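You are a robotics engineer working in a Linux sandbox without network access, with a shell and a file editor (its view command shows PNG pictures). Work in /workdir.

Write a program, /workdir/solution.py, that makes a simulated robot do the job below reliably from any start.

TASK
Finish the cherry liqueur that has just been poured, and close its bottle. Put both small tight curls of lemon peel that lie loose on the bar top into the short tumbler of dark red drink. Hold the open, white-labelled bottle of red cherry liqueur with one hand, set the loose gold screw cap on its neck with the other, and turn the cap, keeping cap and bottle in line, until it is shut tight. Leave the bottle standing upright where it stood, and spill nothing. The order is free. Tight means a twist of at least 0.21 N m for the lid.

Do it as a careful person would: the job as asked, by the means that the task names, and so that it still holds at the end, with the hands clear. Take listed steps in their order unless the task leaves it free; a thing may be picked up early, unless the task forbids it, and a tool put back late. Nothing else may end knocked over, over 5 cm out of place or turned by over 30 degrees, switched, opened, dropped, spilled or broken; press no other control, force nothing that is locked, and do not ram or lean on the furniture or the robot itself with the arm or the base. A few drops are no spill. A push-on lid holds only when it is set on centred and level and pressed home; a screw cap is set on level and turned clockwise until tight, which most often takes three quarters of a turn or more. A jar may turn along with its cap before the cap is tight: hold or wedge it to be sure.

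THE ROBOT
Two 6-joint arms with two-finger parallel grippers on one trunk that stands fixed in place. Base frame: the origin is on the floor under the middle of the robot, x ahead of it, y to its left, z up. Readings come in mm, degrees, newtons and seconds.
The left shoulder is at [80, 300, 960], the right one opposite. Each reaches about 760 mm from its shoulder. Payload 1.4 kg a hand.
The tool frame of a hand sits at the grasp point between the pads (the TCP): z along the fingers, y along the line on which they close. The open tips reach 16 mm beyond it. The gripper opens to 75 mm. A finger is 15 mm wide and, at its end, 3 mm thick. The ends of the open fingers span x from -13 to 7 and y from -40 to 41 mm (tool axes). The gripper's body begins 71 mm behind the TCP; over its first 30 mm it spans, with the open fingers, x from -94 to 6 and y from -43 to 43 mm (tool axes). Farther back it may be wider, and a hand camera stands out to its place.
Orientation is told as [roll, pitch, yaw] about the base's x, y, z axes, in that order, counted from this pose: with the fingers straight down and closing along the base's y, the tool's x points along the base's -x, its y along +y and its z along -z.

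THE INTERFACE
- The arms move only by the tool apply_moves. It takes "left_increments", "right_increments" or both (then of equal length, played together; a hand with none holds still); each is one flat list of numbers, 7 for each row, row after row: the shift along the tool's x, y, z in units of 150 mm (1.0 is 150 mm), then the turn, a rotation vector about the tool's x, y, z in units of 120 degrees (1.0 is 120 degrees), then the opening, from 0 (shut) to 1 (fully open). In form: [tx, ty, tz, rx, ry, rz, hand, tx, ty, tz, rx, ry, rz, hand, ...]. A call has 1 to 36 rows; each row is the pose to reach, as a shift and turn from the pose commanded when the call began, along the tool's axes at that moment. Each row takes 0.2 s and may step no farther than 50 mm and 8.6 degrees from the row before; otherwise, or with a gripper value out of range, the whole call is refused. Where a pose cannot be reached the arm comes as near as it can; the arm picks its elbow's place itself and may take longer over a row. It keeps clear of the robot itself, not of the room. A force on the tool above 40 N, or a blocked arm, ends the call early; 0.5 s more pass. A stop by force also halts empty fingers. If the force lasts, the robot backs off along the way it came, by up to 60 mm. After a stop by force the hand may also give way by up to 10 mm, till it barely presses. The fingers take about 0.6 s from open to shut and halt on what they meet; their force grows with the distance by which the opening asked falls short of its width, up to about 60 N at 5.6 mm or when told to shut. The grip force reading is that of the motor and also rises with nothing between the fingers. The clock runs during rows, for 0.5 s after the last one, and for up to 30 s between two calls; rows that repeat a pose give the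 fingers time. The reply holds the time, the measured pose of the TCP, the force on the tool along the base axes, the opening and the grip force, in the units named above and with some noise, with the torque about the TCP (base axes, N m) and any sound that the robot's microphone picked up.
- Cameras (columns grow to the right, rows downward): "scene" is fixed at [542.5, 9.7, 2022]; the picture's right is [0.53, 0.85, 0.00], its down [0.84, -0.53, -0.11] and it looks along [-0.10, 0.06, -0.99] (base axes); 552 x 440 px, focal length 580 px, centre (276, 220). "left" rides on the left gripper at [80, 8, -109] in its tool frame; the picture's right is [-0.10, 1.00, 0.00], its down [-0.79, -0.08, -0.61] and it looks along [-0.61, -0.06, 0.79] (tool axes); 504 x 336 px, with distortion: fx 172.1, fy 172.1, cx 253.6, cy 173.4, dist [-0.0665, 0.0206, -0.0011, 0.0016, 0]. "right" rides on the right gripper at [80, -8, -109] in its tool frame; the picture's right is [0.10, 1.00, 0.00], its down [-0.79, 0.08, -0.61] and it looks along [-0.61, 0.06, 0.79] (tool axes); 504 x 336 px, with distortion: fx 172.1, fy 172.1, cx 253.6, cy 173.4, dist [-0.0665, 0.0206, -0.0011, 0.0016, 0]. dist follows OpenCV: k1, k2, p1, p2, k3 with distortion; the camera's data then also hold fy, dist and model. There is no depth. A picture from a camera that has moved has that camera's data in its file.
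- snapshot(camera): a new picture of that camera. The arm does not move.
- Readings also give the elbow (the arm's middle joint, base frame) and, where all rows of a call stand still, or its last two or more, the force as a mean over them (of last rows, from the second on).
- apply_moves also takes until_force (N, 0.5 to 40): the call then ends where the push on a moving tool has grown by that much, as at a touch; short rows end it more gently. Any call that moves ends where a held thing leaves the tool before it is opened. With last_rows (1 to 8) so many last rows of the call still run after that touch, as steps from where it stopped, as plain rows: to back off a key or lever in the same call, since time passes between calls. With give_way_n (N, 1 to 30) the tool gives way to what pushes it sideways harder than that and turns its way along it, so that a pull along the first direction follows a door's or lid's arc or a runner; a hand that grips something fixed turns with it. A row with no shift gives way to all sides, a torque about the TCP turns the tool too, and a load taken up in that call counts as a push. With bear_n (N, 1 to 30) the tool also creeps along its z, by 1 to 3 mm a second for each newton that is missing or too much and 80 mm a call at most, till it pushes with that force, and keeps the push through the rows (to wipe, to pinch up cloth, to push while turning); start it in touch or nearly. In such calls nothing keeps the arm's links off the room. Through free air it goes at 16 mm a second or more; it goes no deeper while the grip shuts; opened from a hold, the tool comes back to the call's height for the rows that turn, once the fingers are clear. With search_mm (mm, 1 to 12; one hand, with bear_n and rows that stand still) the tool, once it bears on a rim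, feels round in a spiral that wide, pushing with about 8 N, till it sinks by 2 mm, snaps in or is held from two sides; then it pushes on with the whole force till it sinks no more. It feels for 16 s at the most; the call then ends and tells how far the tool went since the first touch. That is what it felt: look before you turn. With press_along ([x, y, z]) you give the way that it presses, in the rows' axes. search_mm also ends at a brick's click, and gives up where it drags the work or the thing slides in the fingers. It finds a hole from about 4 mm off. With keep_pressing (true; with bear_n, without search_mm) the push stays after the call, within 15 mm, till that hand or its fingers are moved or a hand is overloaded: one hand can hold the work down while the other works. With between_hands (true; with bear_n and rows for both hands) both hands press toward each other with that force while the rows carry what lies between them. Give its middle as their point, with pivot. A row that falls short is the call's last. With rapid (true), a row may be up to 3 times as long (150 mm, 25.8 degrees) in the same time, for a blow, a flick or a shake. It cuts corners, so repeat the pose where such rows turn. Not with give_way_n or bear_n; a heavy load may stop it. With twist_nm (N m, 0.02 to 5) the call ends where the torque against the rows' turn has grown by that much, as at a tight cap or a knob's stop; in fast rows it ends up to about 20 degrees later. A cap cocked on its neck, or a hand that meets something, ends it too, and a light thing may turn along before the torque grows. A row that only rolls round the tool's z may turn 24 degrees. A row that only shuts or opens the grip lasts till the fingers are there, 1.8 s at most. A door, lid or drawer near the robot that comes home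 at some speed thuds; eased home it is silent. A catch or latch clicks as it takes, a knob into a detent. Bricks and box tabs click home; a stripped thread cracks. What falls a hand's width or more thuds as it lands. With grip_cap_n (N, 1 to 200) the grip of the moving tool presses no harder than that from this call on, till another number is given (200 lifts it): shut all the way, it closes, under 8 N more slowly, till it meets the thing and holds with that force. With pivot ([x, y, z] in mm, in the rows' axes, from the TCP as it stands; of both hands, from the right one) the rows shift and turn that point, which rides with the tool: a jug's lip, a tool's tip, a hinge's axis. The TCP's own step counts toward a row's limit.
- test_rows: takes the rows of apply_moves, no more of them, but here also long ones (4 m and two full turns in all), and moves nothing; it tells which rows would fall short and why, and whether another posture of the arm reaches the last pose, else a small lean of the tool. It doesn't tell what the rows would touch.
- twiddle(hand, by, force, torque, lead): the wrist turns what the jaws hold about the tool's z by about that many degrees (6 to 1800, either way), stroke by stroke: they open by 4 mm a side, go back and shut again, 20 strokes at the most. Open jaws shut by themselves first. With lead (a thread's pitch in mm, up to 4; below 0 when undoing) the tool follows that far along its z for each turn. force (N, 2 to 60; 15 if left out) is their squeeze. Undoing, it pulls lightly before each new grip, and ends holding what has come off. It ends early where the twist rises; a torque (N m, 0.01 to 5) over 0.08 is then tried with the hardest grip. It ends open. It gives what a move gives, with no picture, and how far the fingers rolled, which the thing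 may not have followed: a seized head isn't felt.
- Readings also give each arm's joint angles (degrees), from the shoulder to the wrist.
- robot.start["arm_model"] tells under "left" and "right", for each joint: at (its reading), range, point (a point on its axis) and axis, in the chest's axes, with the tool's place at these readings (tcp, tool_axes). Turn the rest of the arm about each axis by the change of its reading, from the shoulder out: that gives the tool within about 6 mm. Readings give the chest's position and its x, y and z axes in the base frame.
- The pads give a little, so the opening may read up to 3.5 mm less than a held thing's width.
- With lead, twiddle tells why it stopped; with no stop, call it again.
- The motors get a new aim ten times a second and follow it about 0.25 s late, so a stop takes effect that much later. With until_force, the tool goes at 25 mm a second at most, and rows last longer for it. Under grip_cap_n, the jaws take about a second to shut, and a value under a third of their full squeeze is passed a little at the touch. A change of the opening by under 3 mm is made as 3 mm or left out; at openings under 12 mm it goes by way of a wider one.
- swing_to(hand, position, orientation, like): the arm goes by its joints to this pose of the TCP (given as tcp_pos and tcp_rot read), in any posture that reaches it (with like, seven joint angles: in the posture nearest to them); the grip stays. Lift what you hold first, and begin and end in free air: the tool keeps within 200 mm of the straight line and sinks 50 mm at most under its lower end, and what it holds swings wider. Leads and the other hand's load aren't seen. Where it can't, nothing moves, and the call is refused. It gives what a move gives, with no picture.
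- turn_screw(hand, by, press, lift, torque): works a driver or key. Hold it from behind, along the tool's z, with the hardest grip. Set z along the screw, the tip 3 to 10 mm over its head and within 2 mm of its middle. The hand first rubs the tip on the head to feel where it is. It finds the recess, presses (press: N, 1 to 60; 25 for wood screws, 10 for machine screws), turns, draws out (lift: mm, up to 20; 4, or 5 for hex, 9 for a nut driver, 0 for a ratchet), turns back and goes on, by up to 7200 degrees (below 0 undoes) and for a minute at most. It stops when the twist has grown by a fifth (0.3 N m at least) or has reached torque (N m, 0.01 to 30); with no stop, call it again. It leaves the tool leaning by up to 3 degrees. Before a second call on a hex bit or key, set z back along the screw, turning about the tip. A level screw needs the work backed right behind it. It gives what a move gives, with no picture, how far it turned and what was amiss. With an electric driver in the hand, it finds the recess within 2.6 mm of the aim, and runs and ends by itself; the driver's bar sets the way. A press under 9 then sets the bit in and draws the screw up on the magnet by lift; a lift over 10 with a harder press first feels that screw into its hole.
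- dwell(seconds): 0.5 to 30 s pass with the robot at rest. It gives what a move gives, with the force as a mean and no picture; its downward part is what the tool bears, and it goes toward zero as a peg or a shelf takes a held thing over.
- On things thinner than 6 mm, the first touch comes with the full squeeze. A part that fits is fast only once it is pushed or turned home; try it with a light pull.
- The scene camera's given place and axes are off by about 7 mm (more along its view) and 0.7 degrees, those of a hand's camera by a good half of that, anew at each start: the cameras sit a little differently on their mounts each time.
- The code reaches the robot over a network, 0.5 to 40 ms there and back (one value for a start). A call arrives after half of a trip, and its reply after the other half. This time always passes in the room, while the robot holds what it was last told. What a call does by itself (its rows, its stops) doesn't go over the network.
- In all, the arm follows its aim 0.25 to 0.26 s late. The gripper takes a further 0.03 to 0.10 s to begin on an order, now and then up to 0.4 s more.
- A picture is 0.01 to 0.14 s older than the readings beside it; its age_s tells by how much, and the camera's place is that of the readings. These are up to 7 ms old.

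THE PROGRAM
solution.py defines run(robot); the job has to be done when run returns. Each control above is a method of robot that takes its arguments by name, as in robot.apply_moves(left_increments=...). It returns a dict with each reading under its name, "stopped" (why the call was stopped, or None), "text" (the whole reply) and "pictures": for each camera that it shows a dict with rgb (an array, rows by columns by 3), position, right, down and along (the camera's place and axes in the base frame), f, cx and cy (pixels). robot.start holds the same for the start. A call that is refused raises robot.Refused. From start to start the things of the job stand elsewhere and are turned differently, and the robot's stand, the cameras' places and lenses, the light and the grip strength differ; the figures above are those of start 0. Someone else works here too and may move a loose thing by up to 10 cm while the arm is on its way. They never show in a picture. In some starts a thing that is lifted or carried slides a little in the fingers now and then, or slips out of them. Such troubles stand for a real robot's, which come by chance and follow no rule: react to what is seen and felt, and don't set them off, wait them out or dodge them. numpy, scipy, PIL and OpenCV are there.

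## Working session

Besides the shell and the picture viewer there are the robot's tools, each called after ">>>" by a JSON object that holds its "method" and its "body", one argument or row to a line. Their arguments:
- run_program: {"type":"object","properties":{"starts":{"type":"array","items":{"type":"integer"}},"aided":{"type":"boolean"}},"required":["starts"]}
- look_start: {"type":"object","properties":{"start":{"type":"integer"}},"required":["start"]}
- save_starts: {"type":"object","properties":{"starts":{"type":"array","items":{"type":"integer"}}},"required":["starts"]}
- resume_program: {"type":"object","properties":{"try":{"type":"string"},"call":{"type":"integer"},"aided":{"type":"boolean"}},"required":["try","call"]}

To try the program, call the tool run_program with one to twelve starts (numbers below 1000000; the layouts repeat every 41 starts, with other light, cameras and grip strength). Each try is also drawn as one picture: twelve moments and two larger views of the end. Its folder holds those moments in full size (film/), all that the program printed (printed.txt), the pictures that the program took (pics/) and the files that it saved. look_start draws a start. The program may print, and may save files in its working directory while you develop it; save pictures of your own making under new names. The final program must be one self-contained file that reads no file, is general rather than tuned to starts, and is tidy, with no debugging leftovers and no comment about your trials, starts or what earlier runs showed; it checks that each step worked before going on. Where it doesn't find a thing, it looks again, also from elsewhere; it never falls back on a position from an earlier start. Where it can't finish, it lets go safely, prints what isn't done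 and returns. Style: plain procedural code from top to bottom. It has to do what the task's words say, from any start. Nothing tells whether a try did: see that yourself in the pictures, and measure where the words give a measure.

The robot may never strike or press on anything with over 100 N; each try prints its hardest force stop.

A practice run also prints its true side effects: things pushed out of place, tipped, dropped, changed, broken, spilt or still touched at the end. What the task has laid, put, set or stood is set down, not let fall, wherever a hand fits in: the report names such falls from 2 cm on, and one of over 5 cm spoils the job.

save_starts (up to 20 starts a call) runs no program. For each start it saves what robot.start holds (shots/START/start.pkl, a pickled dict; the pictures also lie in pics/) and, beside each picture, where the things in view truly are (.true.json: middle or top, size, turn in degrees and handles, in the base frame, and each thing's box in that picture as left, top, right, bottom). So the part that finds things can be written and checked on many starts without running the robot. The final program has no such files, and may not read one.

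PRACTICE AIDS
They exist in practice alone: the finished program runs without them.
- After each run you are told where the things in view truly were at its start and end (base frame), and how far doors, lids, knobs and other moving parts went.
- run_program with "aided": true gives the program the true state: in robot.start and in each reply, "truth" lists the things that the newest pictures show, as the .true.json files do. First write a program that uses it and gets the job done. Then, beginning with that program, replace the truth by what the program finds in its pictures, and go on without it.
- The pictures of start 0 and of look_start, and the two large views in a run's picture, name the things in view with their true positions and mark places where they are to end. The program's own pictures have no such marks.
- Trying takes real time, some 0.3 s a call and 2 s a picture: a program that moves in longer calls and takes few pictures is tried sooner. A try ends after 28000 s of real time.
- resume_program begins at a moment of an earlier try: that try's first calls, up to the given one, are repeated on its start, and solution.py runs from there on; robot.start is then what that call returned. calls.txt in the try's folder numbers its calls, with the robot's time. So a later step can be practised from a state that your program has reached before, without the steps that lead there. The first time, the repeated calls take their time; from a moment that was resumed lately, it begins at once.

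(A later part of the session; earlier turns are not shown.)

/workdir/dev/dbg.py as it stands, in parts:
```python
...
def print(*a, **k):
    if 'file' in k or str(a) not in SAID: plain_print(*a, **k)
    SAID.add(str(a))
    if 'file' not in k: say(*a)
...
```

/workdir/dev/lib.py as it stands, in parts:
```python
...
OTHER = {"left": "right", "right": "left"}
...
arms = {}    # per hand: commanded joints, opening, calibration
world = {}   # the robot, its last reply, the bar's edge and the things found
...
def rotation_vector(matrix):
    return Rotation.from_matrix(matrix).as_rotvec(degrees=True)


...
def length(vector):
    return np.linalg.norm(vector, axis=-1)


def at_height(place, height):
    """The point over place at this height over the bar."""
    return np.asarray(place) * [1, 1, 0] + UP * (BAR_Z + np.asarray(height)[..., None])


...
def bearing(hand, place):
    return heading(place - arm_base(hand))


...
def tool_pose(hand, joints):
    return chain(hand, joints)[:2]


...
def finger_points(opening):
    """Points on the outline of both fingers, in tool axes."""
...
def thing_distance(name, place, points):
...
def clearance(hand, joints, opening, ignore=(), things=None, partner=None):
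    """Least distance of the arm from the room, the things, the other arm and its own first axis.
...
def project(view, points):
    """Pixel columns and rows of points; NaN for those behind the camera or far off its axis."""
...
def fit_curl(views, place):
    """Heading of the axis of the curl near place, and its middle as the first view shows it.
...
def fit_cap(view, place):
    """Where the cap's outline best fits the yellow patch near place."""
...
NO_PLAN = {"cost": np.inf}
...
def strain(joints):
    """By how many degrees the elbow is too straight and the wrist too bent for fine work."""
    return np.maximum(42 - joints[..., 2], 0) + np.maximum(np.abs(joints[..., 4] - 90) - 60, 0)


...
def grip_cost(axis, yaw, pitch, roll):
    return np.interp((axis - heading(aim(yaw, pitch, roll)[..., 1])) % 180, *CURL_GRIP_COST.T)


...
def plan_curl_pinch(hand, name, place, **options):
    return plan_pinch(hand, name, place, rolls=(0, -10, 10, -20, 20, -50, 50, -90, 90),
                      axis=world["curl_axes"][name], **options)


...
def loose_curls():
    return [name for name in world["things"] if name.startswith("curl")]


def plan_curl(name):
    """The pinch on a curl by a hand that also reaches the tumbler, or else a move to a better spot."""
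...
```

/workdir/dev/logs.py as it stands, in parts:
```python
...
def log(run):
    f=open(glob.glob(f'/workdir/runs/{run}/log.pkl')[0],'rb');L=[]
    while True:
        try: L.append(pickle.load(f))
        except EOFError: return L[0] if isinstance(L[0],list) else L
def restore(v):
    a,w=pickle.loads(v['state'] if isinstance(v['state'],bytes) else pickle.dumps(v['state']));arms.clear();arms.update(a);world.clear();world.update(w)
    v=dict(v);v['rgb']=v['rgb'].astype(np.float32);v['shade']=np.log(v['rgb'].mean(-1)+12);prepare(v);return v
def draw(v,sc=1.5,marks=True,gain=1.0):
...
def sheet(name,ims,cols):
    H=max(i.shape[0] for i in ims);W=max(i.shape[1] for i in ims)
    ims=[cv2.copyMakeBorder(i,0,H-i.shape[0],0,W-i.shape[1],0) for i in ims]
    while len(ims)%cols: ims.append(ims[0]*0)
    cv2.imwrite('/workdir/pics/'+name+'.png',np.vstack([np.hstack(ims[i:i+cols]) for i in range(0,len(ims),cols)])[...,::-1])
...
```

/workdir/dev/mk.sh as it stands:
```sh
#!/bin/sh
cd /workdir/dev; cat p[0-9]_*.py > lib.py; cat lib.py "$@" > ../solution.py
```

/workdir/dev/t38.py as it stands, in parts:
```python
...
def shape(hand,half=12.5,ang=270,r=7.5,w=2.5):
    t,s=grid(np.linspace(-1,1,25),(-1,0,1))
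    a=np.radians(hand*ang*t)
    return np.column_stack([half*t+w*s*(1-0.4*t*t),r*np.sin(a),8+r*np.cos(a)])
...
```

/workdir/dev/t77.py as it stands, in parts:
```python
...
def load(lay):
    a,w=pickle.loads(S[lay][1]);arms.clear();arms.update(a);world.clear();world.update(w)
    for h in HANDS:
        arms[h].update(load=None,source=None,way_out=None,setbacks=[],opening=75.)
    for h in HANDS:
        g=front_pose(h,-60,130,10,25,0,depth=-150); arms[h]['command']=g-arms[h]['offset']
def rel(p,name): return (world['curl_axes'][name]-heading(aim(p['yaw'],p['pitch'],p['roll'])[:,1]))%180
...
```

```bash
cd /workdir/dev; cat > k.sh <<'EOF'
grep -E "TRUTH curl.* 92[0-9]\.|stroke|grasp curl|drag|Trouble|STOP|found|locate" ../runs/$1/detail.txt | sed -E 's/ +/ /g; s/TRUTH curl/T/; s/locate curl/loc/; s/old \[[^]]*\]//; s/from .* to/to/; s/tcp \[[^]]*\]//; s/F [0-9.]+//' | awk '{ if ($3=="T") printf "%s ", substr($0,index($0,"T")); else if ($3=="loc") printf "%s ", substr($0,index($0,"err")); else print $0}' | cut -c1-${2:-200}
EOF
for s in 457 481 489; do echo == $s; sh k.sh 071_start$s; done
```

```text
== 457
T [ 660. -199. 928. 117. 166.] T [603. 60. 928. -57. 166.] [36 56] found {'bottle': [3.0, 1.0], 'tumbler': [-1.0, -1.0], 'cap': [5.0, 2.0], 'curl 1': [4.0, 2.0], 'curl 2': [2.0, 1.0]} capped False
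err [-4.1 -0.3]  axis 115.0 [47 94] stroke right skew -4 to [ 633.6 -211.7] depth 152
T [ 637. -209. 928. 116. 9.] err [-5. -3.5]  axis 120.0 [58 122] stroke right skew 2 to [ 609.6 -224.5] depth 128
T [ 614. -222. 928. 133. 169.] err [-4.5 -0. ]  axis 135.0 [68 146] stroke right skew 28 to [ 585.2 -229.7] depth 104
T [ 598. -216. 928. 138. 171.] err [-4.6 0. ]  axis 130.0 [78 173] stroke right skew 2 to [ 573.5 -231.7] depth 92
T [ 577. -232. 928. 121. 7.] err [-5.3 1. ]  axis 120.0 [89 210] stroke right skew 3 to [ 549.1 -242.6] depth 68
err [-27.9 -10.6]  axis 115.0 [93 220] Trouble: the curl 2 is no longer where it was
[124 272] found {'bottle': [5.0, 1.0], 'tumbler': [1.0, -0.0], 'cap': [4.0, 3.0], 'curl 1': [0.0, -0.0], 'curl 2': [5.0, 0.0]} capped False
err [-6.7 -2.4]  axis 115.0 [133 303] stroke right skew 7 to [ 567.1 -226.3] depth 86
T [ 587. -217. 928. 115. 150.] err [-4.8 -0.4]  axis 110.0 [142 324] stroke right skew 2 to [ 558. -225.4] depth 77
T [ 565. -221. 928. 111. 39.] err [-4.1 3.1]  axis 105.0 [153 362] stroke right skew -4 to [ 536.8 -226. ] depth 55
T [ 577. -216. 928. 105. 166.] err [-28.2 -5. ]  axis 105.0 [157 371] Trouble: the curl 1 is no longer where it was
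[188 424] found {'bottle': [2.0, 2.0], 'tumbler': [1.0, -1.0], 'cap': [5.0, 3.0], 'curl 1': [2.0, -1.0], 'curl 2': [3.0, 1.0]} capped False
err [-3.5 0. ]  axis 105.0 [197 455] stroke right skew 6 to [ 548.4 -219.8] depth 67
T [ 528. -226. 928. 104. 178.] err [-2.9 -1.9]  axis 100.0 err [-0.9 2.8]  axis 110.0 [211 490] grasp curl 2 right w 14.4   rel 117 pitch 30
err [ 63.6 170.8]  axis 125.0 [231 538] stroke right skew -18 to [587.6 44. ] depth 105
T [590. 42. 928. -48. 57.] err [-0.2 -0.3]  axis 135.0 [242 565] stroke right skew -7 to [576.4 24.3] depth 94
T [587. 35. 928. -45. 25.] err [-2. -0.2]  axis 130.0 [253 598] stroke right skew 38 to [573.3 34.4] depth 91
T [556. 32. 928. -54. 166.] err [-1. -0.8]  axis 125.0 err [3. 0.3]  axis 130.0 [267 629] grasp curl 1 right w 23.2   rel 37 pitch 50
[271 638] drag True [559. 32.3 920. ] 175.0
err [6.8 0.6]  axis 170.0 [281 671] grasp curl 1 left w 15.2   rel 85 pitch 45
[328 762] found {'bottle': [3.0, 0.0], 'tumbler': [-2.0, -0.0], 'cap': [4.0, 3.0]} capped False
== 481
T [ 612. -98. 928. -145. 166.] T [ 492. 154. 928. -162. 166.] [36 58] found {'bottle': [1.0, 2.0], 'tumbler': [-2.0, 2.0], 'cap': [6.0, 2.0], 'curl 1': [-1.0, 3.0], 'curl 2': [5.0, 6.0]} capped False
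err [-2.2 0.9]  axis 35.0 [44 82] grasp curl 1 right w 15.2   rel 87 pitch 45
err [12.9 2.8]  axis 30.0 [64 126] stroke right skew 45 to [499.2 135.6] depth 122
T [ 483. 154. 928. -175. 176.] err [ 30.4 -45.4]  axis 135.0 err [ 30.4 -45.4]  axis 5.0 [72 153] Trouble: the curl 2 is no longer where it was
[103 207] found {'bottle': [3.0, 2.0], 'tumbler': [-2.0, 1.0], 'cap': [5.0, 2.0], 'curl 1': [-4.0, -2.0]} capped False
err [-0.7 7.3]  axis 60.0 [114 256] stroke right skew 64 to [489.6 135.9] depth 113
T [475. 149. 928. 141. 161.] err [-4.3 3.4]  axis 150.0 [118 273] Trouble: a curl is out of reach
[149 333] found {'bottle': [1.0, 2.0], 'tumbler': [-2.0, 2.0], 'cap': [6.0, 2.0]} capped False
[149 333] Trouble: a curl is not in sight
[180 388] found {'bottle': [2.0, 2.0], 'tumbler': [-2.0, 2.0], 'cap': [6.0, 2.0]} capped False
[180 388] Trouble: a curl is not in sight
[211 443] found {'bottle': [1.0, 2.0], 'tumbler': [-3.0, 1.0], 'cap': [5.0, 2.0], 'curl 1': [0.0, 6.0]} capped False
err [-3.8 4.2]  axis 145.0 [215 463] Trouble: a curl is out of reach
[246 525] found {'bottle': [1.0, 0.0], 'tumbler': [-3.0, 0.0], 'cap': [5.0, 1.0]} capped False
[246 525] Trouble: a curl is not in sight
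[277 580] found {'bottle': [3.0, 4.0], 'tumbler': [0.0, 0.0], 'cap': [5.0, 3.0]} capped False
== 489
T [ 688. -224. 928. 133. 166.] T [516. 18. 928. 0. 166.] [36 56] found {'bottle': [-0.0, -0.0], 'tumbler': [-2.0, 1.0], 'cap': [0.0, 1.0], 'curl 1': [-1.0, 0.0], 'curl 2': [1.0, 0.0]} capped False
err [ 0.4 -0.6]  axis 0.0 [46 85] grasp curl 1 left w 15.2   rel 97 pitch 35
err [-3.4 0.9]  axis 125.0 [72 153] stroke right skew 18 to [ 660.2 -230.4] depth 182
T [ 672. -222. 928. 115. 172.] err [-2.8 2.1]  axis 110.0 [81 173] stroke right skew 3 to [ 644.9 -227.4] depth 166
T [ 658. -223. 928. 104. 179.] err [-1.9 0.4]  axis 105.0 [91 207] stroke right skew 8 to [ 630.9 -225.7] depth 152
T [ 654. -225. 928. 98. 166.] err [-3.9 0.2]  axis 100.0 [101 231] stroke right skew 3 to [ 624.9 -227.9] depth 146
T [ 638. -231. 928. 92. 178.] err [-3.9 1. ]  axis 90.0 [111 255] stroke right skew -7 to [ 608.9 -233. ] depth 130
T [ 621. -237. 928. 87. 166.] err [-3.7 0.5]  axis 85.0 err [-3.7 0.5]  axis 85.0 [119 268] Trouble: the curl 2 is no longer where it was
[150 320] found {'bottle': [-0.0, -0.0], 'tumbler': [-2.0, 1.0], 'cap': [1.0, 1.0], 'curl 1': [1.0, -0.0]} capped False
err [-3.8 1.3]  axis 85.0 [160 359] stroke right skew -1 to [ 591.8 -234.1] depth 113
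T [ 595. -239. 928. 88. 9.] err [-4.1 -0.2]  axis 90.0 [171 391] stroke right skew -6 to [ 565.6 -242. ] depth 87
T [ 563. -250. 928. 88. 172.] err [-4.6 1.1]  axis 85.0 err [1.5 1.9]  axis 90.0 [185 423] grasp curl 1 right w 15.4   rel 114 pitch 45
[236 518] found {'bottle': [-1.0, -0.0], 'tumbler': [-2.0, 1.0], 'cap': [1.0, 1.0]} capped False
```

```bash
cd /workdir/dev; for s in 454 462 463 464 465 470 473 475 480; do echo == $s; sh k.sh 071_start$s | grep -v found; done
```

```text
== 454
err [4.7 2.7]  axis 55.0 [46 84] grasp curl 2 right w 15.3   rel 115 pitch 50
err [-2.2 1. ]  axis 105.0 [71 140] stroke right skew -7 to [587.3 -83.6] depth 62
T [590. -89. 928. -77. 41.] err [-1.4 2. ]  axis 100.0 err [-2.6 3.3]  axis 105.0 [85 173] grasp curl 1 right w 15.0   rel 112 pitch 45
== 462
err [-2.3 0.7]  axis 0.0 [45 81] grasp curl 1 right w 14.8   rel 96 pitch 45
err [-2.1 2. ]  axis 75.0 [66 139] stroke left skew 2 to [556.6 148.4] depth 80
T [ 575. 136. 928. -118. 166.] err [-1.5 1.4]  axis 60.0 [75 163] stroke left skew -3 to [550.9 149.1] depth 74
T [ 550. 147. 928. -115. 9.] err [-1.2 4.2]  axis 45.0 err [3.9 4.7]  axis 65.0 [89 199] grasp curl 2 right w 14.8   rel 113 pitch 60
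== 463
err [-0.4 3. ]  axis 65.0 [46 86] grasp curl 2 right w 15.5   rel 89 pitch 25
err [0.7 2.4]  axis 100.0 [67 132] grasp curl 1 right w 15.2   rel 118 pitch 45
== 464
err [-2. 1.5]  axis 65.0 [45 82] grasp curl 2 right w 15.0   rel 105 pitch 45
err [-5.9 -2. ]  axis 75.0 [76 159] stroke right skew -7 to [ 677.9 -267.5] depth 151
T [ 703. -274. 928. 73. 166.] err [-6.2 0.1]  axis 70.0 [85 190] stroke right skew -2 to [ 672.6 -265.9] depth 146
T [ 679. -269. 928. 69. 7.] err [-6.2 2.3]  axis 75.0 err [1.1 9.5]  axis 60.0 [99 227] grasp curl 1 right w 12.9   rel 104 pitch 45
== 465
err [-2.2 1.3]  axis 40.0 [44 81] grasp curl 2 left w 15.1   rel 108 pitch 45
err [-6.3 -0.4]  axis 100.0 [67 141] stroke right skew -5 to [ 589.2 -165. ] depth 112
T [ 607. -166. 928. -82. 166.] err [-3.5 0.5]  axis 95.0 err [-0.5 2.5]  axis 100.0 [81 179] grasp curl 1 right w 15.2   rel 108 pitch 45
== 470
err [-2.1 0.1]  axis 30.0 [44 78] grasp curl 1 right w 14.6   rel 103 pitch 40
err [-4.6 -3.7]  axis 115.0 [74 151] stroke right skew 18 to [ 768.3 -211.7] depth 243
T [ 784. -201. 928. 109. 178.] err [-8.2 -0.3]  axis 110.0 [83 172] stroke right skew 12 to [ 755.3 -204.1] depth 230
T [ 776. -197. 928. 108. 172.] err [-6.2 0.2]  axis 110.0 [92 193] stroke right skew 12 to [ 749.4 -199.8] depth 224
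err [-10. 3.1]  axis 100.0 [102 218] stroke right skew 1 to [ 740.8 -197.7] depth 216
T [ 720. -202. 928. 103. 178.] err [-4.3 -0.2]  axis 105.0 [112 242] stroke right skew 6 to [ 690.6 -206. ] depth 165
T [ 668. -208. 928. 96. 178.] err [-1.9 1.6]  axis 90.0 [122 271] stroke right skew -9 to [ 641. -210.3] depth 116
T [ 658. -214. 928. 89. 172.] err [-2.6 1.7]  axis 90.0 [132 295] stroke right skew -8 to [ 630.3 -216. ] depth 105
T [ 646. -223. 928. 88. 169.] err [-3.2 2.4]  axis 80.0 err [-4. -2.7]  axis 80.0 [146 326] grasp curl 2 right w 14.7   rel 107 pitch 45
== 473
err [-4. -1.5]  axis 125.0 [46 97] stroke right skew 4 to [ 572.2 -209.6] depth 97
T [ 577. -208. 928. 123. 7.] err [-4.3 -0.5]  axis 120.0 err [-0.6 1.8]  axis 125.0 [60 136] grasp curl 2 right w 15.2   rel 90 pitch 30
err [-1.8 -3.7]  axis 170.0 [80 185] stroke right skew 54 to [552.1 -68.8] depth 77
T [543. -69. 928. -5. 169.] err [-1.7 -2.9]  axis 175.0 err [ 1.4 -1.2]  axis 175.0 [93 216] grasp curl 1 right w 15.2   rel 101 pitch 45
== 475
err [-2.6 -0.2]  axis 5.0 [46 87] grasp curl 2 left w 15.3   rel 98 pitch 45
err [-2.8 0.7]  axis 125.0 [69 145] stroke right skew 16 to [ 577.2 -116.7] depth 100
T [ 582. -120. 928. 113. 39.] err [-2.1 0. ]  axis 115.0 [79 178] stroke right skew 6 to [ 555.8 -128.2] depth 78
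T [ 551. -133. 928. 111. 164.] err [-3.2 0.9]  axis 115.0 [89 203] stroke right skew -24 to [ 531. -151.2] depth 54
T [ 552. -145. 928. 106. 178.] err [-4.2 -1.3]  axis 110.0 err [-2.3 3.1]  axis 105.0 [103 247] grasp curl 1 right w 15.3   rel 101 pitch 30
== 480
err [-1.4 -3. ]  axis 105.0 [46 92] stroke right skew -7 to [ 611.9 -289.5] depth 184
T [ 615. -283. 928. 110. 7.] err [-2.7 -2.6]  axis 110.0 [55 113] stroke right skew -1 to [ 588.6 -294.8] depth 160
T [ 587. -294. 928. 110. 164.] err [-1.1 -3.6]  axis 105.0 [64 134] stroke right skew 15 to [ 560.4 -297.7] depth 132
T [ 576. -285. 928. 108. 178.] err [-2.3 -6.3]  axis 115.0 [73 155] stroke right skew 4 to [ 549.9 -300.3] depth 122
T [ 553. -295. 928. 108. 7.] err [-2.7 -5.1]  axis 115.0 err [-2.7 -5.1]  axis 100.0 [81 170] Trouble: the curl 1 is no longer where it was
err [-3.6 -2.6]  axis 105.0 err [-3.6 -2.6]  axis 15.0 [121 250] Trouble: the curl 1 is no longer where it was
err [-4. -2.]  axis 105.0 err [-3.2 -1.8]  axis 105.0 [164 346] grasp curl 1 right w 32.9   rel 33 pitch 25
[168 356] drag True [ 549.8 -296.8 920. ] 180.0
err [-1.6 -2.2]  axis 0.0 [176 376] grasp curl 1 right w 15.2   rel 96 pitch 25
err [ 0.2 -1.6]  axis 75.0 [196 426] stroke left skew 55 to [576.4 25.3] depth 147
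T [574. 46. 928. 83. 166.] err [ 1.1 -2.2]  axis 80.0 [207 455] stroke left skew 27 to [556.3 57.8] depth 127
T [567. 56. 928. 73. 176.] err [-1.2 0.3]  axis 70.0 [218 483] stroke left skew 16 to [545.2 71.2] depth 116
T [559. 65. 928. 58. 178.] err [-1.7 1.2]  axis 50.0 [227 504] stroke left skew -5 to [536.5 80.9] depth 107
T [537. 78. 928. 49. 23.] err [-1.5 -0.2]  axis 45.0 [238 532] stroke left skew -20 to [512.5 88.6] depth 83
T [506. 94. 928. 44. 176.] err [-3.5 -1. ]  axis 50.0 err [ 0.9 -0.4]  axis 40.0 [252 571] grasp curl 2 left w 15.2   rel 88 pitch 20
```

```bash
cd /workdir/dev; cat > t78.py <<'EOF'
from logs import *
ims=[]
for run,call in [a.split(':') for a in sys.argv[1:]]:
    v=[v for v in log(run) if v['call']==int(call)][0]; w=restore(v)
    im=draw(w,1.2,False,1.3)
    m=cv2.resize((~w['seen']).astype(np.uint8),im.shape[1::-1])[::-1,::-1]>0
    im[m]=(im[m]*0.7+np.array([0,0,70])).astype(np.uint8)
    H,W=im.shape[:2]
    for b in w['blobs']: cv2.circle(im,(int(W-b[0]*1.2),int(H-b[1]*1.2)),int(b[2]*0.8),(255,0,255),1)
    for n,p in world['things'].items():
        q=project(w,at_height(p,8))
        if np.isfinite(q).all(): cv2.drawMarker(im,(int(W-q[0]*1.2),int(H-q[1]*1.2)),(0,255,0),0,8)
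    cv2.putText(im,run+' '+call,(4,30),0,0.5,(0,255,0),1); ims.append(im)
sheet('a',ims,2)
EOF
python3 t78.py 071_start480:81 071_start480:121 071_start489:119 071_start481:57 071_start481:72 071_start481:118 2>&1 | tail -3; grep -E "locate" ../runs/071_start481/detail.txt | cut -c1-60
```

```text
    v=[v for v in log(run) if v['call']==int(call)][0]; w=restore(v)
      ~~~~~~~~~~~~~~~~~~~~~~~~~~~~~~~~~~~~~~~~~~~~~^^^
IndexError: list index out of range
[40 71]   locate curl 1 right err [-2.2  0.9] old [-1.2  2.8
[59 111]   locate curl 2 right err [12.9  2.8] old [5.4 5.5]
[68 143]   locate curl 2 left err [ 30.4 -45.4] old [  7.2 -
[72 153]   locate curl 2 left err [ 30.4 -45.4] old [ 30.4 -
[107 230]   locate curl 1 right err [-0.7  7.3] old [-3.6 -2
[118 273]   locate curl 1 left err [-4.3  3.4] old [ -2.4 -1
[215 463]   locate curl 1 left err [-3.8  4.2] old [0.4 5.5]
```

```bash
cd /workdir/dev; python3 t78.py 071_start480:81 071_start480:121 071_start489:119 071_start481:59 071_start481:68 071_start481:118 2>&1 | tail -3
```

```text
(no output)
```

View /workdir/pics/a.png

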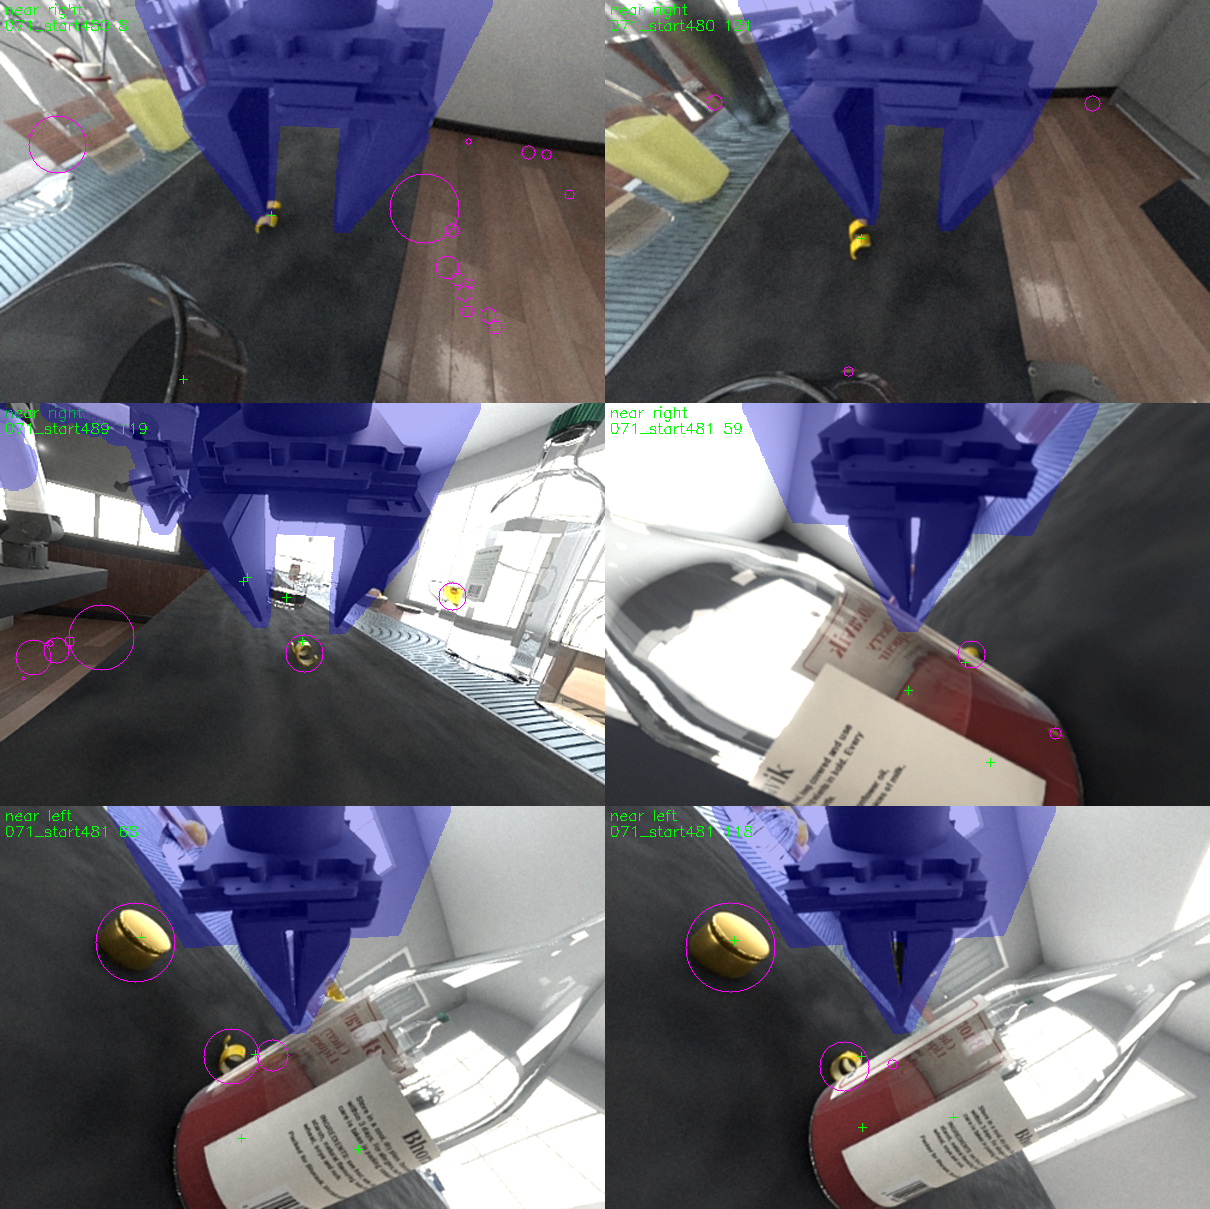

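```bash
cd /workdir/dev; cat > t79.py <<'EOF'
from logs import *
truth=pickle.load(open('curltruth.pkl','rb'))
runs=[f.split('/')[-2] for f in sorted(glob.glob('/workdir/runs/*/log.pkl')) if int(f.split('/')[-2][:3]) in (50,60,63,64,68,70,71)]
R=[]
for run in runs:
    L=log(run); lay=int(run.split('start')[1])%41
    T=[np.array(t,float) for t in truth[lay]]
    for v in L:
        if v['tag']!='near': continue
        w=restore(v); h=v['camera']; q=v['arms'][h]+arms[h]['offset']; tcp,axes=tool_pose(h,q)
        small=[n for n in world['things'] if n not in ('bottle','tumbler')]
        n=min(small,key=lambda n:length(world['things'][n]-tcp)); p=world['things'][n]; tg=at_height(p,10)
        if length(p-tcp)>135: continue
        ray=tg-w['place']; d=length(ray); slope=np.degrees(np.arcsin(-ray[2]/d))
        F=tcp+finger_points(v['openings'][h])@axes.T-w['place']
        sep=np.degrees(np.arccos(((F/length(F)[:,None])@ray/d).max()))
        gap=min(thing_distance(g,world['things'][g],np.linspace(tg,w['place'],20)).min() for g in ('bottle','tumbler'))
        try: got=fit_cap(w,p) if n=='cap' else fit_curl([w],p)[1]
        except Exception: got=p+999
        TT=(v['truth'] or {}).get(n.split()[0],[]) if v['truth'] else (T if n!='cap' else [])
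        t=min(TT,key=lambda t:length((t[:3]-p)[:2])) if len(TT) else None
        if t is not None and not v['truth'] and length((t[:3]-p)[:2])>8: t=None
        e=(got-(t[:3] if t is not None else p))*[1,1,0]; u=ray*[1,1,0]/length(ray[:2])
        R.append(dict(run=run,call=v['call'],n=n,slope=slope,sep=sep,margin=np.radians(sep)*d,gap=gap,e=length(e),er=e@u,q=q,true=t is not None,shut=v['openings'][h]<10))
pickle.dump(R,open('looks.pkl','wb'))
print(len(R))
for lo,hi in ((0,14),(14,17),(17,20),(20,25),(25,32),(32,45),(45,90)):
    E=np.array([r['er'] for r in R if lo<=r['slope']<hi and r['true'] and r['e']<30 and r['n']!='cap'])
    if len(E): print(lo,hi,len(E),'range err mean %.1f sd %.1f'%(E.mean(),E.std()))
for r in R:
    if r['e']>8 or r['margin']<19 or r['gap']<15 or r['slope']<15: print(r['run'],r['call'],r['n'],'slope %.0f margin %.0f gap %.0f err %.0f range %.0f'%(r['slope'],r['margin'],r['gap'],r['e'],r['er']),r['q'].round(),r['true'],'shut'*int(r['shut']))
EOF
time python3 t79.py
```

```text
405
14 17 10 range err mean 0.6 sd 3.1
17 20 7 range err mean 0.9 sd 2.8
20 25 25 range err mean 0.3 sd 5.5
25 32 82 range err mean -1.6 sd 3.0
32 45 84 range err mean -0.8 sd 2.7
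45 90 26 range err mean 0.6 sd 1.2
050_start306 78 curl 2 slope 27 margin 34 gap 37 err 14 range 3 [ 3. 56. 50. 11. 86. 73.] False shut
050_start306 87 curl 2 slope 28 margin 36 gap 34 err 13 range 7 [ 3. 52. 57.  8. 86. 73.] False shut
050_start306 235 cap slope 44 margin 71 gap 122 err 10 range 10 [13. 50. 28. 66. 90.  1.] False 
050_start307 140 cap slope 35 margin 45 gap 57 err 8 range 8 [ 10.  41.  51.  54.  81. -14.] False 
060_start317 107 curl 1 slope 43 margin 41 gap 45 err 10 range -5 [ 35.  44.  65.  14. 105. -80.] False shut
060_start317 149 curl 1 slope 16 margin 39 gap 29 err 11 range -11 [ 38.  48.  46.  46. 123.  33.] False 
063_start326 108 curl 1 slope 27 margin 53 gap 11 err 5 range -2 [ 25.  14.  98.  20.  78. -10.] False 
064_start347 78 curl 2 slope 25 margin 39 gap 35 err 12 range 2 [ 3. 53. 56.  5. 86. 73.] False shut
064_start347 129 curl 1 slope 26 margin 32 gap 40 err 36 range 31 [ 4. 46. 68.  4. 86. 73.] False shut
064_start347 138 curl 1 slope 26 margin 34 gap 30 err 15 range 10 [ 4. 51. 60.  7. 86. 73.] False shut
064_start347 163 curl 1 slope 30 margin 33 gap 57 err 26 range -17 [ 14.  35.  87.  -5.  94. -72.] False shut
064_start347 170 curl 1 slope 32 margin 37 gap 83 err 9 range 5 [ 15.  25. 102. -10.  95. -73.] False shut
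064_start347 293 cap slope 43 margin 61 gap 121 err 13 range -13 [13. 53. 27. 67. 90.  0.] False 
064_start357 109 curl 2 slope 58 margin 14 gap -1 err 6 range 1 [ 2. 39. 51. 84. 89. 77.] False 
068_start388 78 curl 2 slope 25 margin 35 gap 34 err 15 range 2 [ 3. 56. 50. 11. 86. 73.] False shut
068_start388 96 curl 2 slope 25 margin 34 gap 41 err 9 range -9 [ 4. 44. 71.  3. 86. 73.] False shut
068_start388 103 curl 2 slope 30 margin 32 gap 50 err 12 range -11 [ 14.  37.  83.  -3.  94. -73.] False shut
068_start391 74 curl 2 slope 20 margin 38 gap 17 err 8 range 8 [ 27.  49.  43.  50.  65. -28.] True 
070_start429 69 curl 2 slope 37 margin 50 gap 81 err 8 range -8 [   2.   57.   48.   13.   58. -106.] True shut
071_start457 157 curl 1 slope 59 margin 15 gap 53 err 2 range -2 [ 1. 37. 56. 81. 89. 77.] True 
071_start464 93 curl 1 slope 21 margin 39 gap 168 err 8 range 6 [ -7.  52.  37.  59.  56. -52.] True 
071_start470 78 curl 2 slope 27 margin 37 gap 34 err 8 range -7 [ 3. 56. 50. 11. 86. 73.] True shut
071_start473 75 curl 1 slope 34 margin 45 gap 3 err 2 range -2 [ 33.  18. 110. -11.  96. -72.] True shut
071_start473 84 curl 1 slope 32 margin 33 gap 10 err 3 range -3 [ 28.  13. 118. -14.  83. -79.] True shut
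071_start480 81 curl 1 slope 52 margin 6 gap 42 err 155 range -44 [-4. 40. 50. 86. 91. 65.] True 
071_start480 121 curl 1 slope 58 margin 16 gap 42 err 85 range -75 [-7. 34. 61. 80. 89. 83.] True 
071_start481 59 curl 2 slope 30 margin 48 gap -2 err 12 range 9 [33. 47. 61. 16. 53. 52.] True shut
071_start481 68 curl 2 slope 27 margin 37 gap -1 err 60 range 57 [  0.  16. 108.  14.  39.  35.] True shut
071_start481 107 curl 1 slope 29 margin 48 gap 4 err 11 range 11 [31. 54. 49. 29. 43. 42.] True shut
071_start481 118 curl 1 slope 27 margin 37 gap 2 err 6 range -5 [-1. 23. 96. 31. 32. 19.] True shut
071_start481 215 curl 1 slope 31 margin 37 gap 10 err 6 range -6 [-3. 29. 80. 59. 34. -2.] True shut
071_start489 119 curl 2 slope 20 margin 30 gap 191 err 21 range -21 [ -5.  57.  27.  74.  50. -68.] True 
real	0m29.715s
user	0m25.307s
sys	0m3.102s
```

```bash
cd /workdir/dev; cat > t80.py <<'EOF'
from logs import *
for run,call in [('050_start306',235),('064_start347',293),('071_start489',119),('071_start464',93),('068_start391',74),('050_start307',140),('060_start317',149)]:
    L=log(run); v=[v for v in L if v['call']==call][0]; w=restore(v); h=v['camera']
    ref=[u for u in L if u['camera']==h and u['tag']=='near' and u is not v]
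    print(run,h,'q',v['arms'][h],'cmd',arms[h]['command'],'off',arms[h]['offset'],'shift',arms[h]['shift'])
    for u in [v]+ref[:3]: print('    mount',u['mount'][0],rotation_vector(u['mount'][1].T@ref[0]['mount'][1]).round(2)*10,u['arms'][h].round())
EOF
python3 t80.py
```

```text
050_start306 left q [13.2 50.4 28.4 70.7 91.5 -3.8] cmd [13.2 50.4 28.9 70.2 91.7 -3.7] off [-0.4 -0.1 -0.  -4.7 -1.1  4.4] shift [-21.8   3.8   2.6]
    mount [  79.6    7.6 -109. ] [-0.8  0.  -0.6] [13. 50. 28. 71. 91. -4.]
    mount [  79.8    8.2 -109.3] [0. 0. 0.] [10. 38. 64. 39. 91. -5.]
064_start347 left q [13.2 52.5 26.6 71.7 91.1 -4.2] cmd [13.4 50.5 28.5 70.4 91.5 -3.8] off [-0.6 -0.   0.  -4.7 -1.   4.5] shift [-21.4   2.6   2.8]
    mount [  80.1    8.1 -109.6] [ 0.1  0.7 -0.1] [13. 53. 27. 72. 91. -4.]
    mount [  80.2    8.2 -109.4] [0. 0. 0.] [10. 37. 64. 39. 91. -5.]
    mount [  80.2    8.2 -109.4] [ 0.2 -0.2  0.3] [13. 36. 62. 41. 91. -4.]
071_start489 right q [ -4.8  57.5  27.3  78.4  52.1 -64.5] cmd [ -5.   55.5  29.8  76.7  51.7 -64.3] off [-0.6 -0.  -0.1 -4.1 -1.9 -3.3] shift [-17.9   0.7   2. ]
    mount [  80.2   -8.5 -108.8] [ 0.1 -0.5 -0.2] [ -5.  57.  27.  78.  52. -65.]
    mount [  80.5   -8.1 -108.7] [0. 0. 0.] [  5.  35.  86.   3.  73. -81.]
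    mount [  80.4   -7.7 -108.8] [ 0.1  0.  -0.3] [ 12.  31.  93.  -3.  96. -70.]
    mount [  80.1   -8.1 -108.9] [ 0.4 -0.5 -0.7] [-2. 30. 93. -1. 75. 69.]
071_start464 right q [ -7.3  52.   36.7  58.2  54.2 -49.8] cmd [ -7.   53.6  34.3  59.5  54.7 -49.5] off [ 0.2 -0.  -0.2  0.8  1.8 -2.1] shift [1.5 5.9 0.6]
    mount [  80.4   -7.4 -108.4] [-0.3 -0.7 -0.2] [ -7.  52.  37.  58.  54. -50.]
    mount [  80.4   -7.4 -108.7] [0. 0. 0.] [  8.  43.  50.  50.  60. -30.]
    mount [  80.2   -7.1 -109.3] [ 0.3 -0.6 -0.2] [ 10.  38.  79.   0. 104. -64.]
    mount [  80.3   -7.3 -109.1] [-0.4 -0.5 -0.2] [  8.  30.  94.  -8.  93. -70.]
068_start391 left q [ 27.   48.8  43.3  49.2  64.5 -27.6] cmd [ 27.   49.3  43.1  48.9  64.2 -28.1] off [-0.1 -0.1  0.   0.3  0.4 -0.4] shift [-0.2 -1.3  0.1]
    mount [  79.7    8.1 -109. ] [ 0.1  0.2 -0.3] [ 27.  49.  43.  49.  64. -28.]
    mount [  79.8    7.7 -109.1] [0. 0. 0.] [34. 48. 40. 46. 94.  5.]
    mount [  79.4    7.7 -109.2] [-0.6  0.6 -0.1] [ 5. 39. 51. 54. 89.  0.]
    mount [  79.6    7.4 -109.3] [-0.8  0.8  0.1] [ 4. 27. 72. 46. 90.  1.]
050_start307 left q [ 11.   40.7  50.7  60.1  83.1 -12.5] cmd [ 11.   41.5  50.4  59.8  83.1 -12.3] off [-0.6  0.1 -0.1 -5.8 -2.5 -1.3] shift [-25.9   1.8   3.6]
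    mount [  80.2    8.  -109.4] [-0.3  0.5 -0.2] [ 11.  41.  51.  60.  83. -12.]
    mount [  80.     8.3 -109.6] [0. 0. 0.] [10. 39. 61. 41. 92.  1.]
060_start317 left q [ 37.8  48.   45.8  42.2 124.2  31.2] cmd [ 38.   48.2  46.1  42.  124.7  31.7] off [-0.3  0.2  0.2  3.4 -1.5  1.7] shift [15.6  4.8 -1.9]
    mount [  80.5    8.  -110.2] [ 0.4 -1.1  0.8] [ 38.  48.  46.  42. 124.  31.]
    mount [  79.9    7.2 -109.6] [0. 0. 0.] [  8.  36.  57.  76.  47. -72.]
    mount [  80.4    7.8 -109.8] [-0.  -0.7  0.3] [ 7. 22. 74. 55. 91. -2.]
    mount [  80.3    7.8 -109.8] [-0.1 -0.8  0.2] [  7.   2. 103.  37.  92.  -1.]
```

```bash
cd /workdir/dev; sh mk.sh; cat > t81.py <<'EOF'
from t77 import *
for lay in sorted(S):
    load(lay)
    for name in loose_curls():
        p=plan_curl(name); pl=world['things'][name]
        if p is NO_PLAN: print(lay,'none'); continue
        c=plan_curl_pinch(p['hand'],name,pl,ignore=(OTHER[p['hand']],))
        q=p['path'][-1]; gap=clearance(p['hand'],p['path'],50,ignore=('bar',name,OTHER[p['hand']])).min()
        if c['cost']>17 or strain(p['path']).max()>2: print(lay,name,pl[:2].round(),p['hand'],'cost %.0f grip %.0f rel %.0f pitch %d swing %.0f strain %.0f %.0f gap %.0f'%(c['cost'],grip_cost(world['curl_axes'][name],p['yaw'],p['pitch'],p['roll']),rel(p,name),p['pitch'],p['yaw']-bearing(p['hand'],pl),strain(p['path'][0]),strain(q),gap),q.round())
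EOF
python3 t81.py
```

```text
3 curl 1 [614. -76.] right cost 25 grip 19 rel 29 pitch 50 swing -36 strain 1 0 gap 42 [ 29.  47.  59.  33. 121.  31.]
3 curl 2 [625.  23.] right cost 17 grip 8 rel 110 pitch 50 swing 0 strain 0 0 gap 14 [30. 55. 47. 28. 90.  0.]
4 curl 1 [ 526. -151.] right cost 19 grip 0 rel 97 pitch 10 swing 60 strain 0 0 gap 22 [  20.   42.   57.   76.   82. -108.]
5 curl 1 [548.   1.] left cost 5 grip 0 rel 93 pitch 40 swing -12 strain 4 0 gap 27 [ 29.  46.  58.  37.  81. -11.]
6 curl 1 [608.  62.] left cost 47 grip 25 rel 17 pitch 50 swing 42 strain 0 1 gap 4 [ 31.  57.  41.  44. 126.  37.]
6 curl 2 [ 660. -200.] right cost 26 grip 20 rel 27 pitch 45 swing -6 strain 4 0 gap 15 [10. 48. 57. 31. 95.  5.]
11 curl 2 [581. 140.] right cost 57 grip 44 rel 151 pitch 70 swing -36 strain 0 0 gap 15 [ 49.  64.  43.  10. 131.  19.]
12 curl 1 [606.  -1.] left cost 27 grip 19 rel 32 pitch 45 swing 6 strain 0 1 gap 15 [29. 57. 41. 38. 95.  5.]
13 curl 1 [ 707. -269.] right cost 56 grip 23 rel 19 pitch 50 swing -30 strain 0 10 gap 2 [  7.  62.  32.  41. 116.  34.]
13 curl 2 [ 609. -156.] right cost 8 grip 1 rel 99 pitch 45 swing 42 strain 2 0 gap 15 [  7.  45.  59.  43.  58. -39.]
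14 curl 1 [ 621. -158.] right cost 25 grip 21 rel 24 pitch 40 swing -24 strain 0 0 gap 27 [ 18.  43.  61.  39. 107.  22.]
17 curl 1 [ 573. -144.] right cost 13 grip 1 rel 88 pitch 40 swing -54 strain 10 4 gap 17 [ 23.  55.  38.  65. 124.  54.]
17 curl 2 [481. -29.] left cost 18 grip 2 rel 85 pitch 30 swing -30 strain 7 0 gap 15 [ 36.  43.  58.  53.  75. -48.]
19 none
20 curl 1 [572.  16.] right cost 18 grip 2 rel 104 pitch 45 swing 42 strain 0 0 gap 17 [ 26.  53.  45.  48.  58. -48.]
22 curl 1 [ 601. -195.] right cost 26 grip 21 rel 24 pitch 45 swing 0 strain 0 0 gap 14 [11. 30. 86. 19. 90. -0.]
22 curl 2 [575. -54.] left cost 63 grip 45 rel 149 pitch 45 swing -30 strain 0 15 gap 11 [ 30.  63.  27.  50.  66. -26.]
24 curl 1 [ 604. -110.] right cost 23 grip 20 rel 28 pitch 45 swing -12 strain 0 0 gap 18 [ 21.  40.  70.  26. 100.  10.]
29 curl 1 [586.   0.] left cost 39 grip 24 rel 46 pitch 45 swing -36 strain 0 0 gap 9 [ 24.  53.  46.  45.  62. -32.]
29 curl 2 [ 635. -280.] right cost 22 grip 19 rel 30 pitch 40 swing -12 strain 0 0 gap 27 [ 4. 40. 66. 35. 99. 11.]
30 curl 1 [609. -97.] right cost 22 grip 5 rel 82 pitch 45 swing 18 strain 0 0 gap 3 [ 16.  44.  63.  30.  75. -15.]
30 curl 2 [498. 158.] left cost 44 grip 22 rel 21 pitch 50 swing -72 strain 0 0 gap 2 [  6.  34.  76.  64.  40. -83.]
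32 curl 1 [ 567. -252.] right cost 17 grip 1 rel 100 pitch 5 swing -6 strain 0 1 gap 58 [ 1. 51. 41. 83. 90. 91.]
38 curl 1 [ 689. -225.] right cost 40 grip 20 rel 34 pitch 50 swing 0 strain 0 0 gap 2 [ 6. 56. 46. 29. 90. -0.]
```

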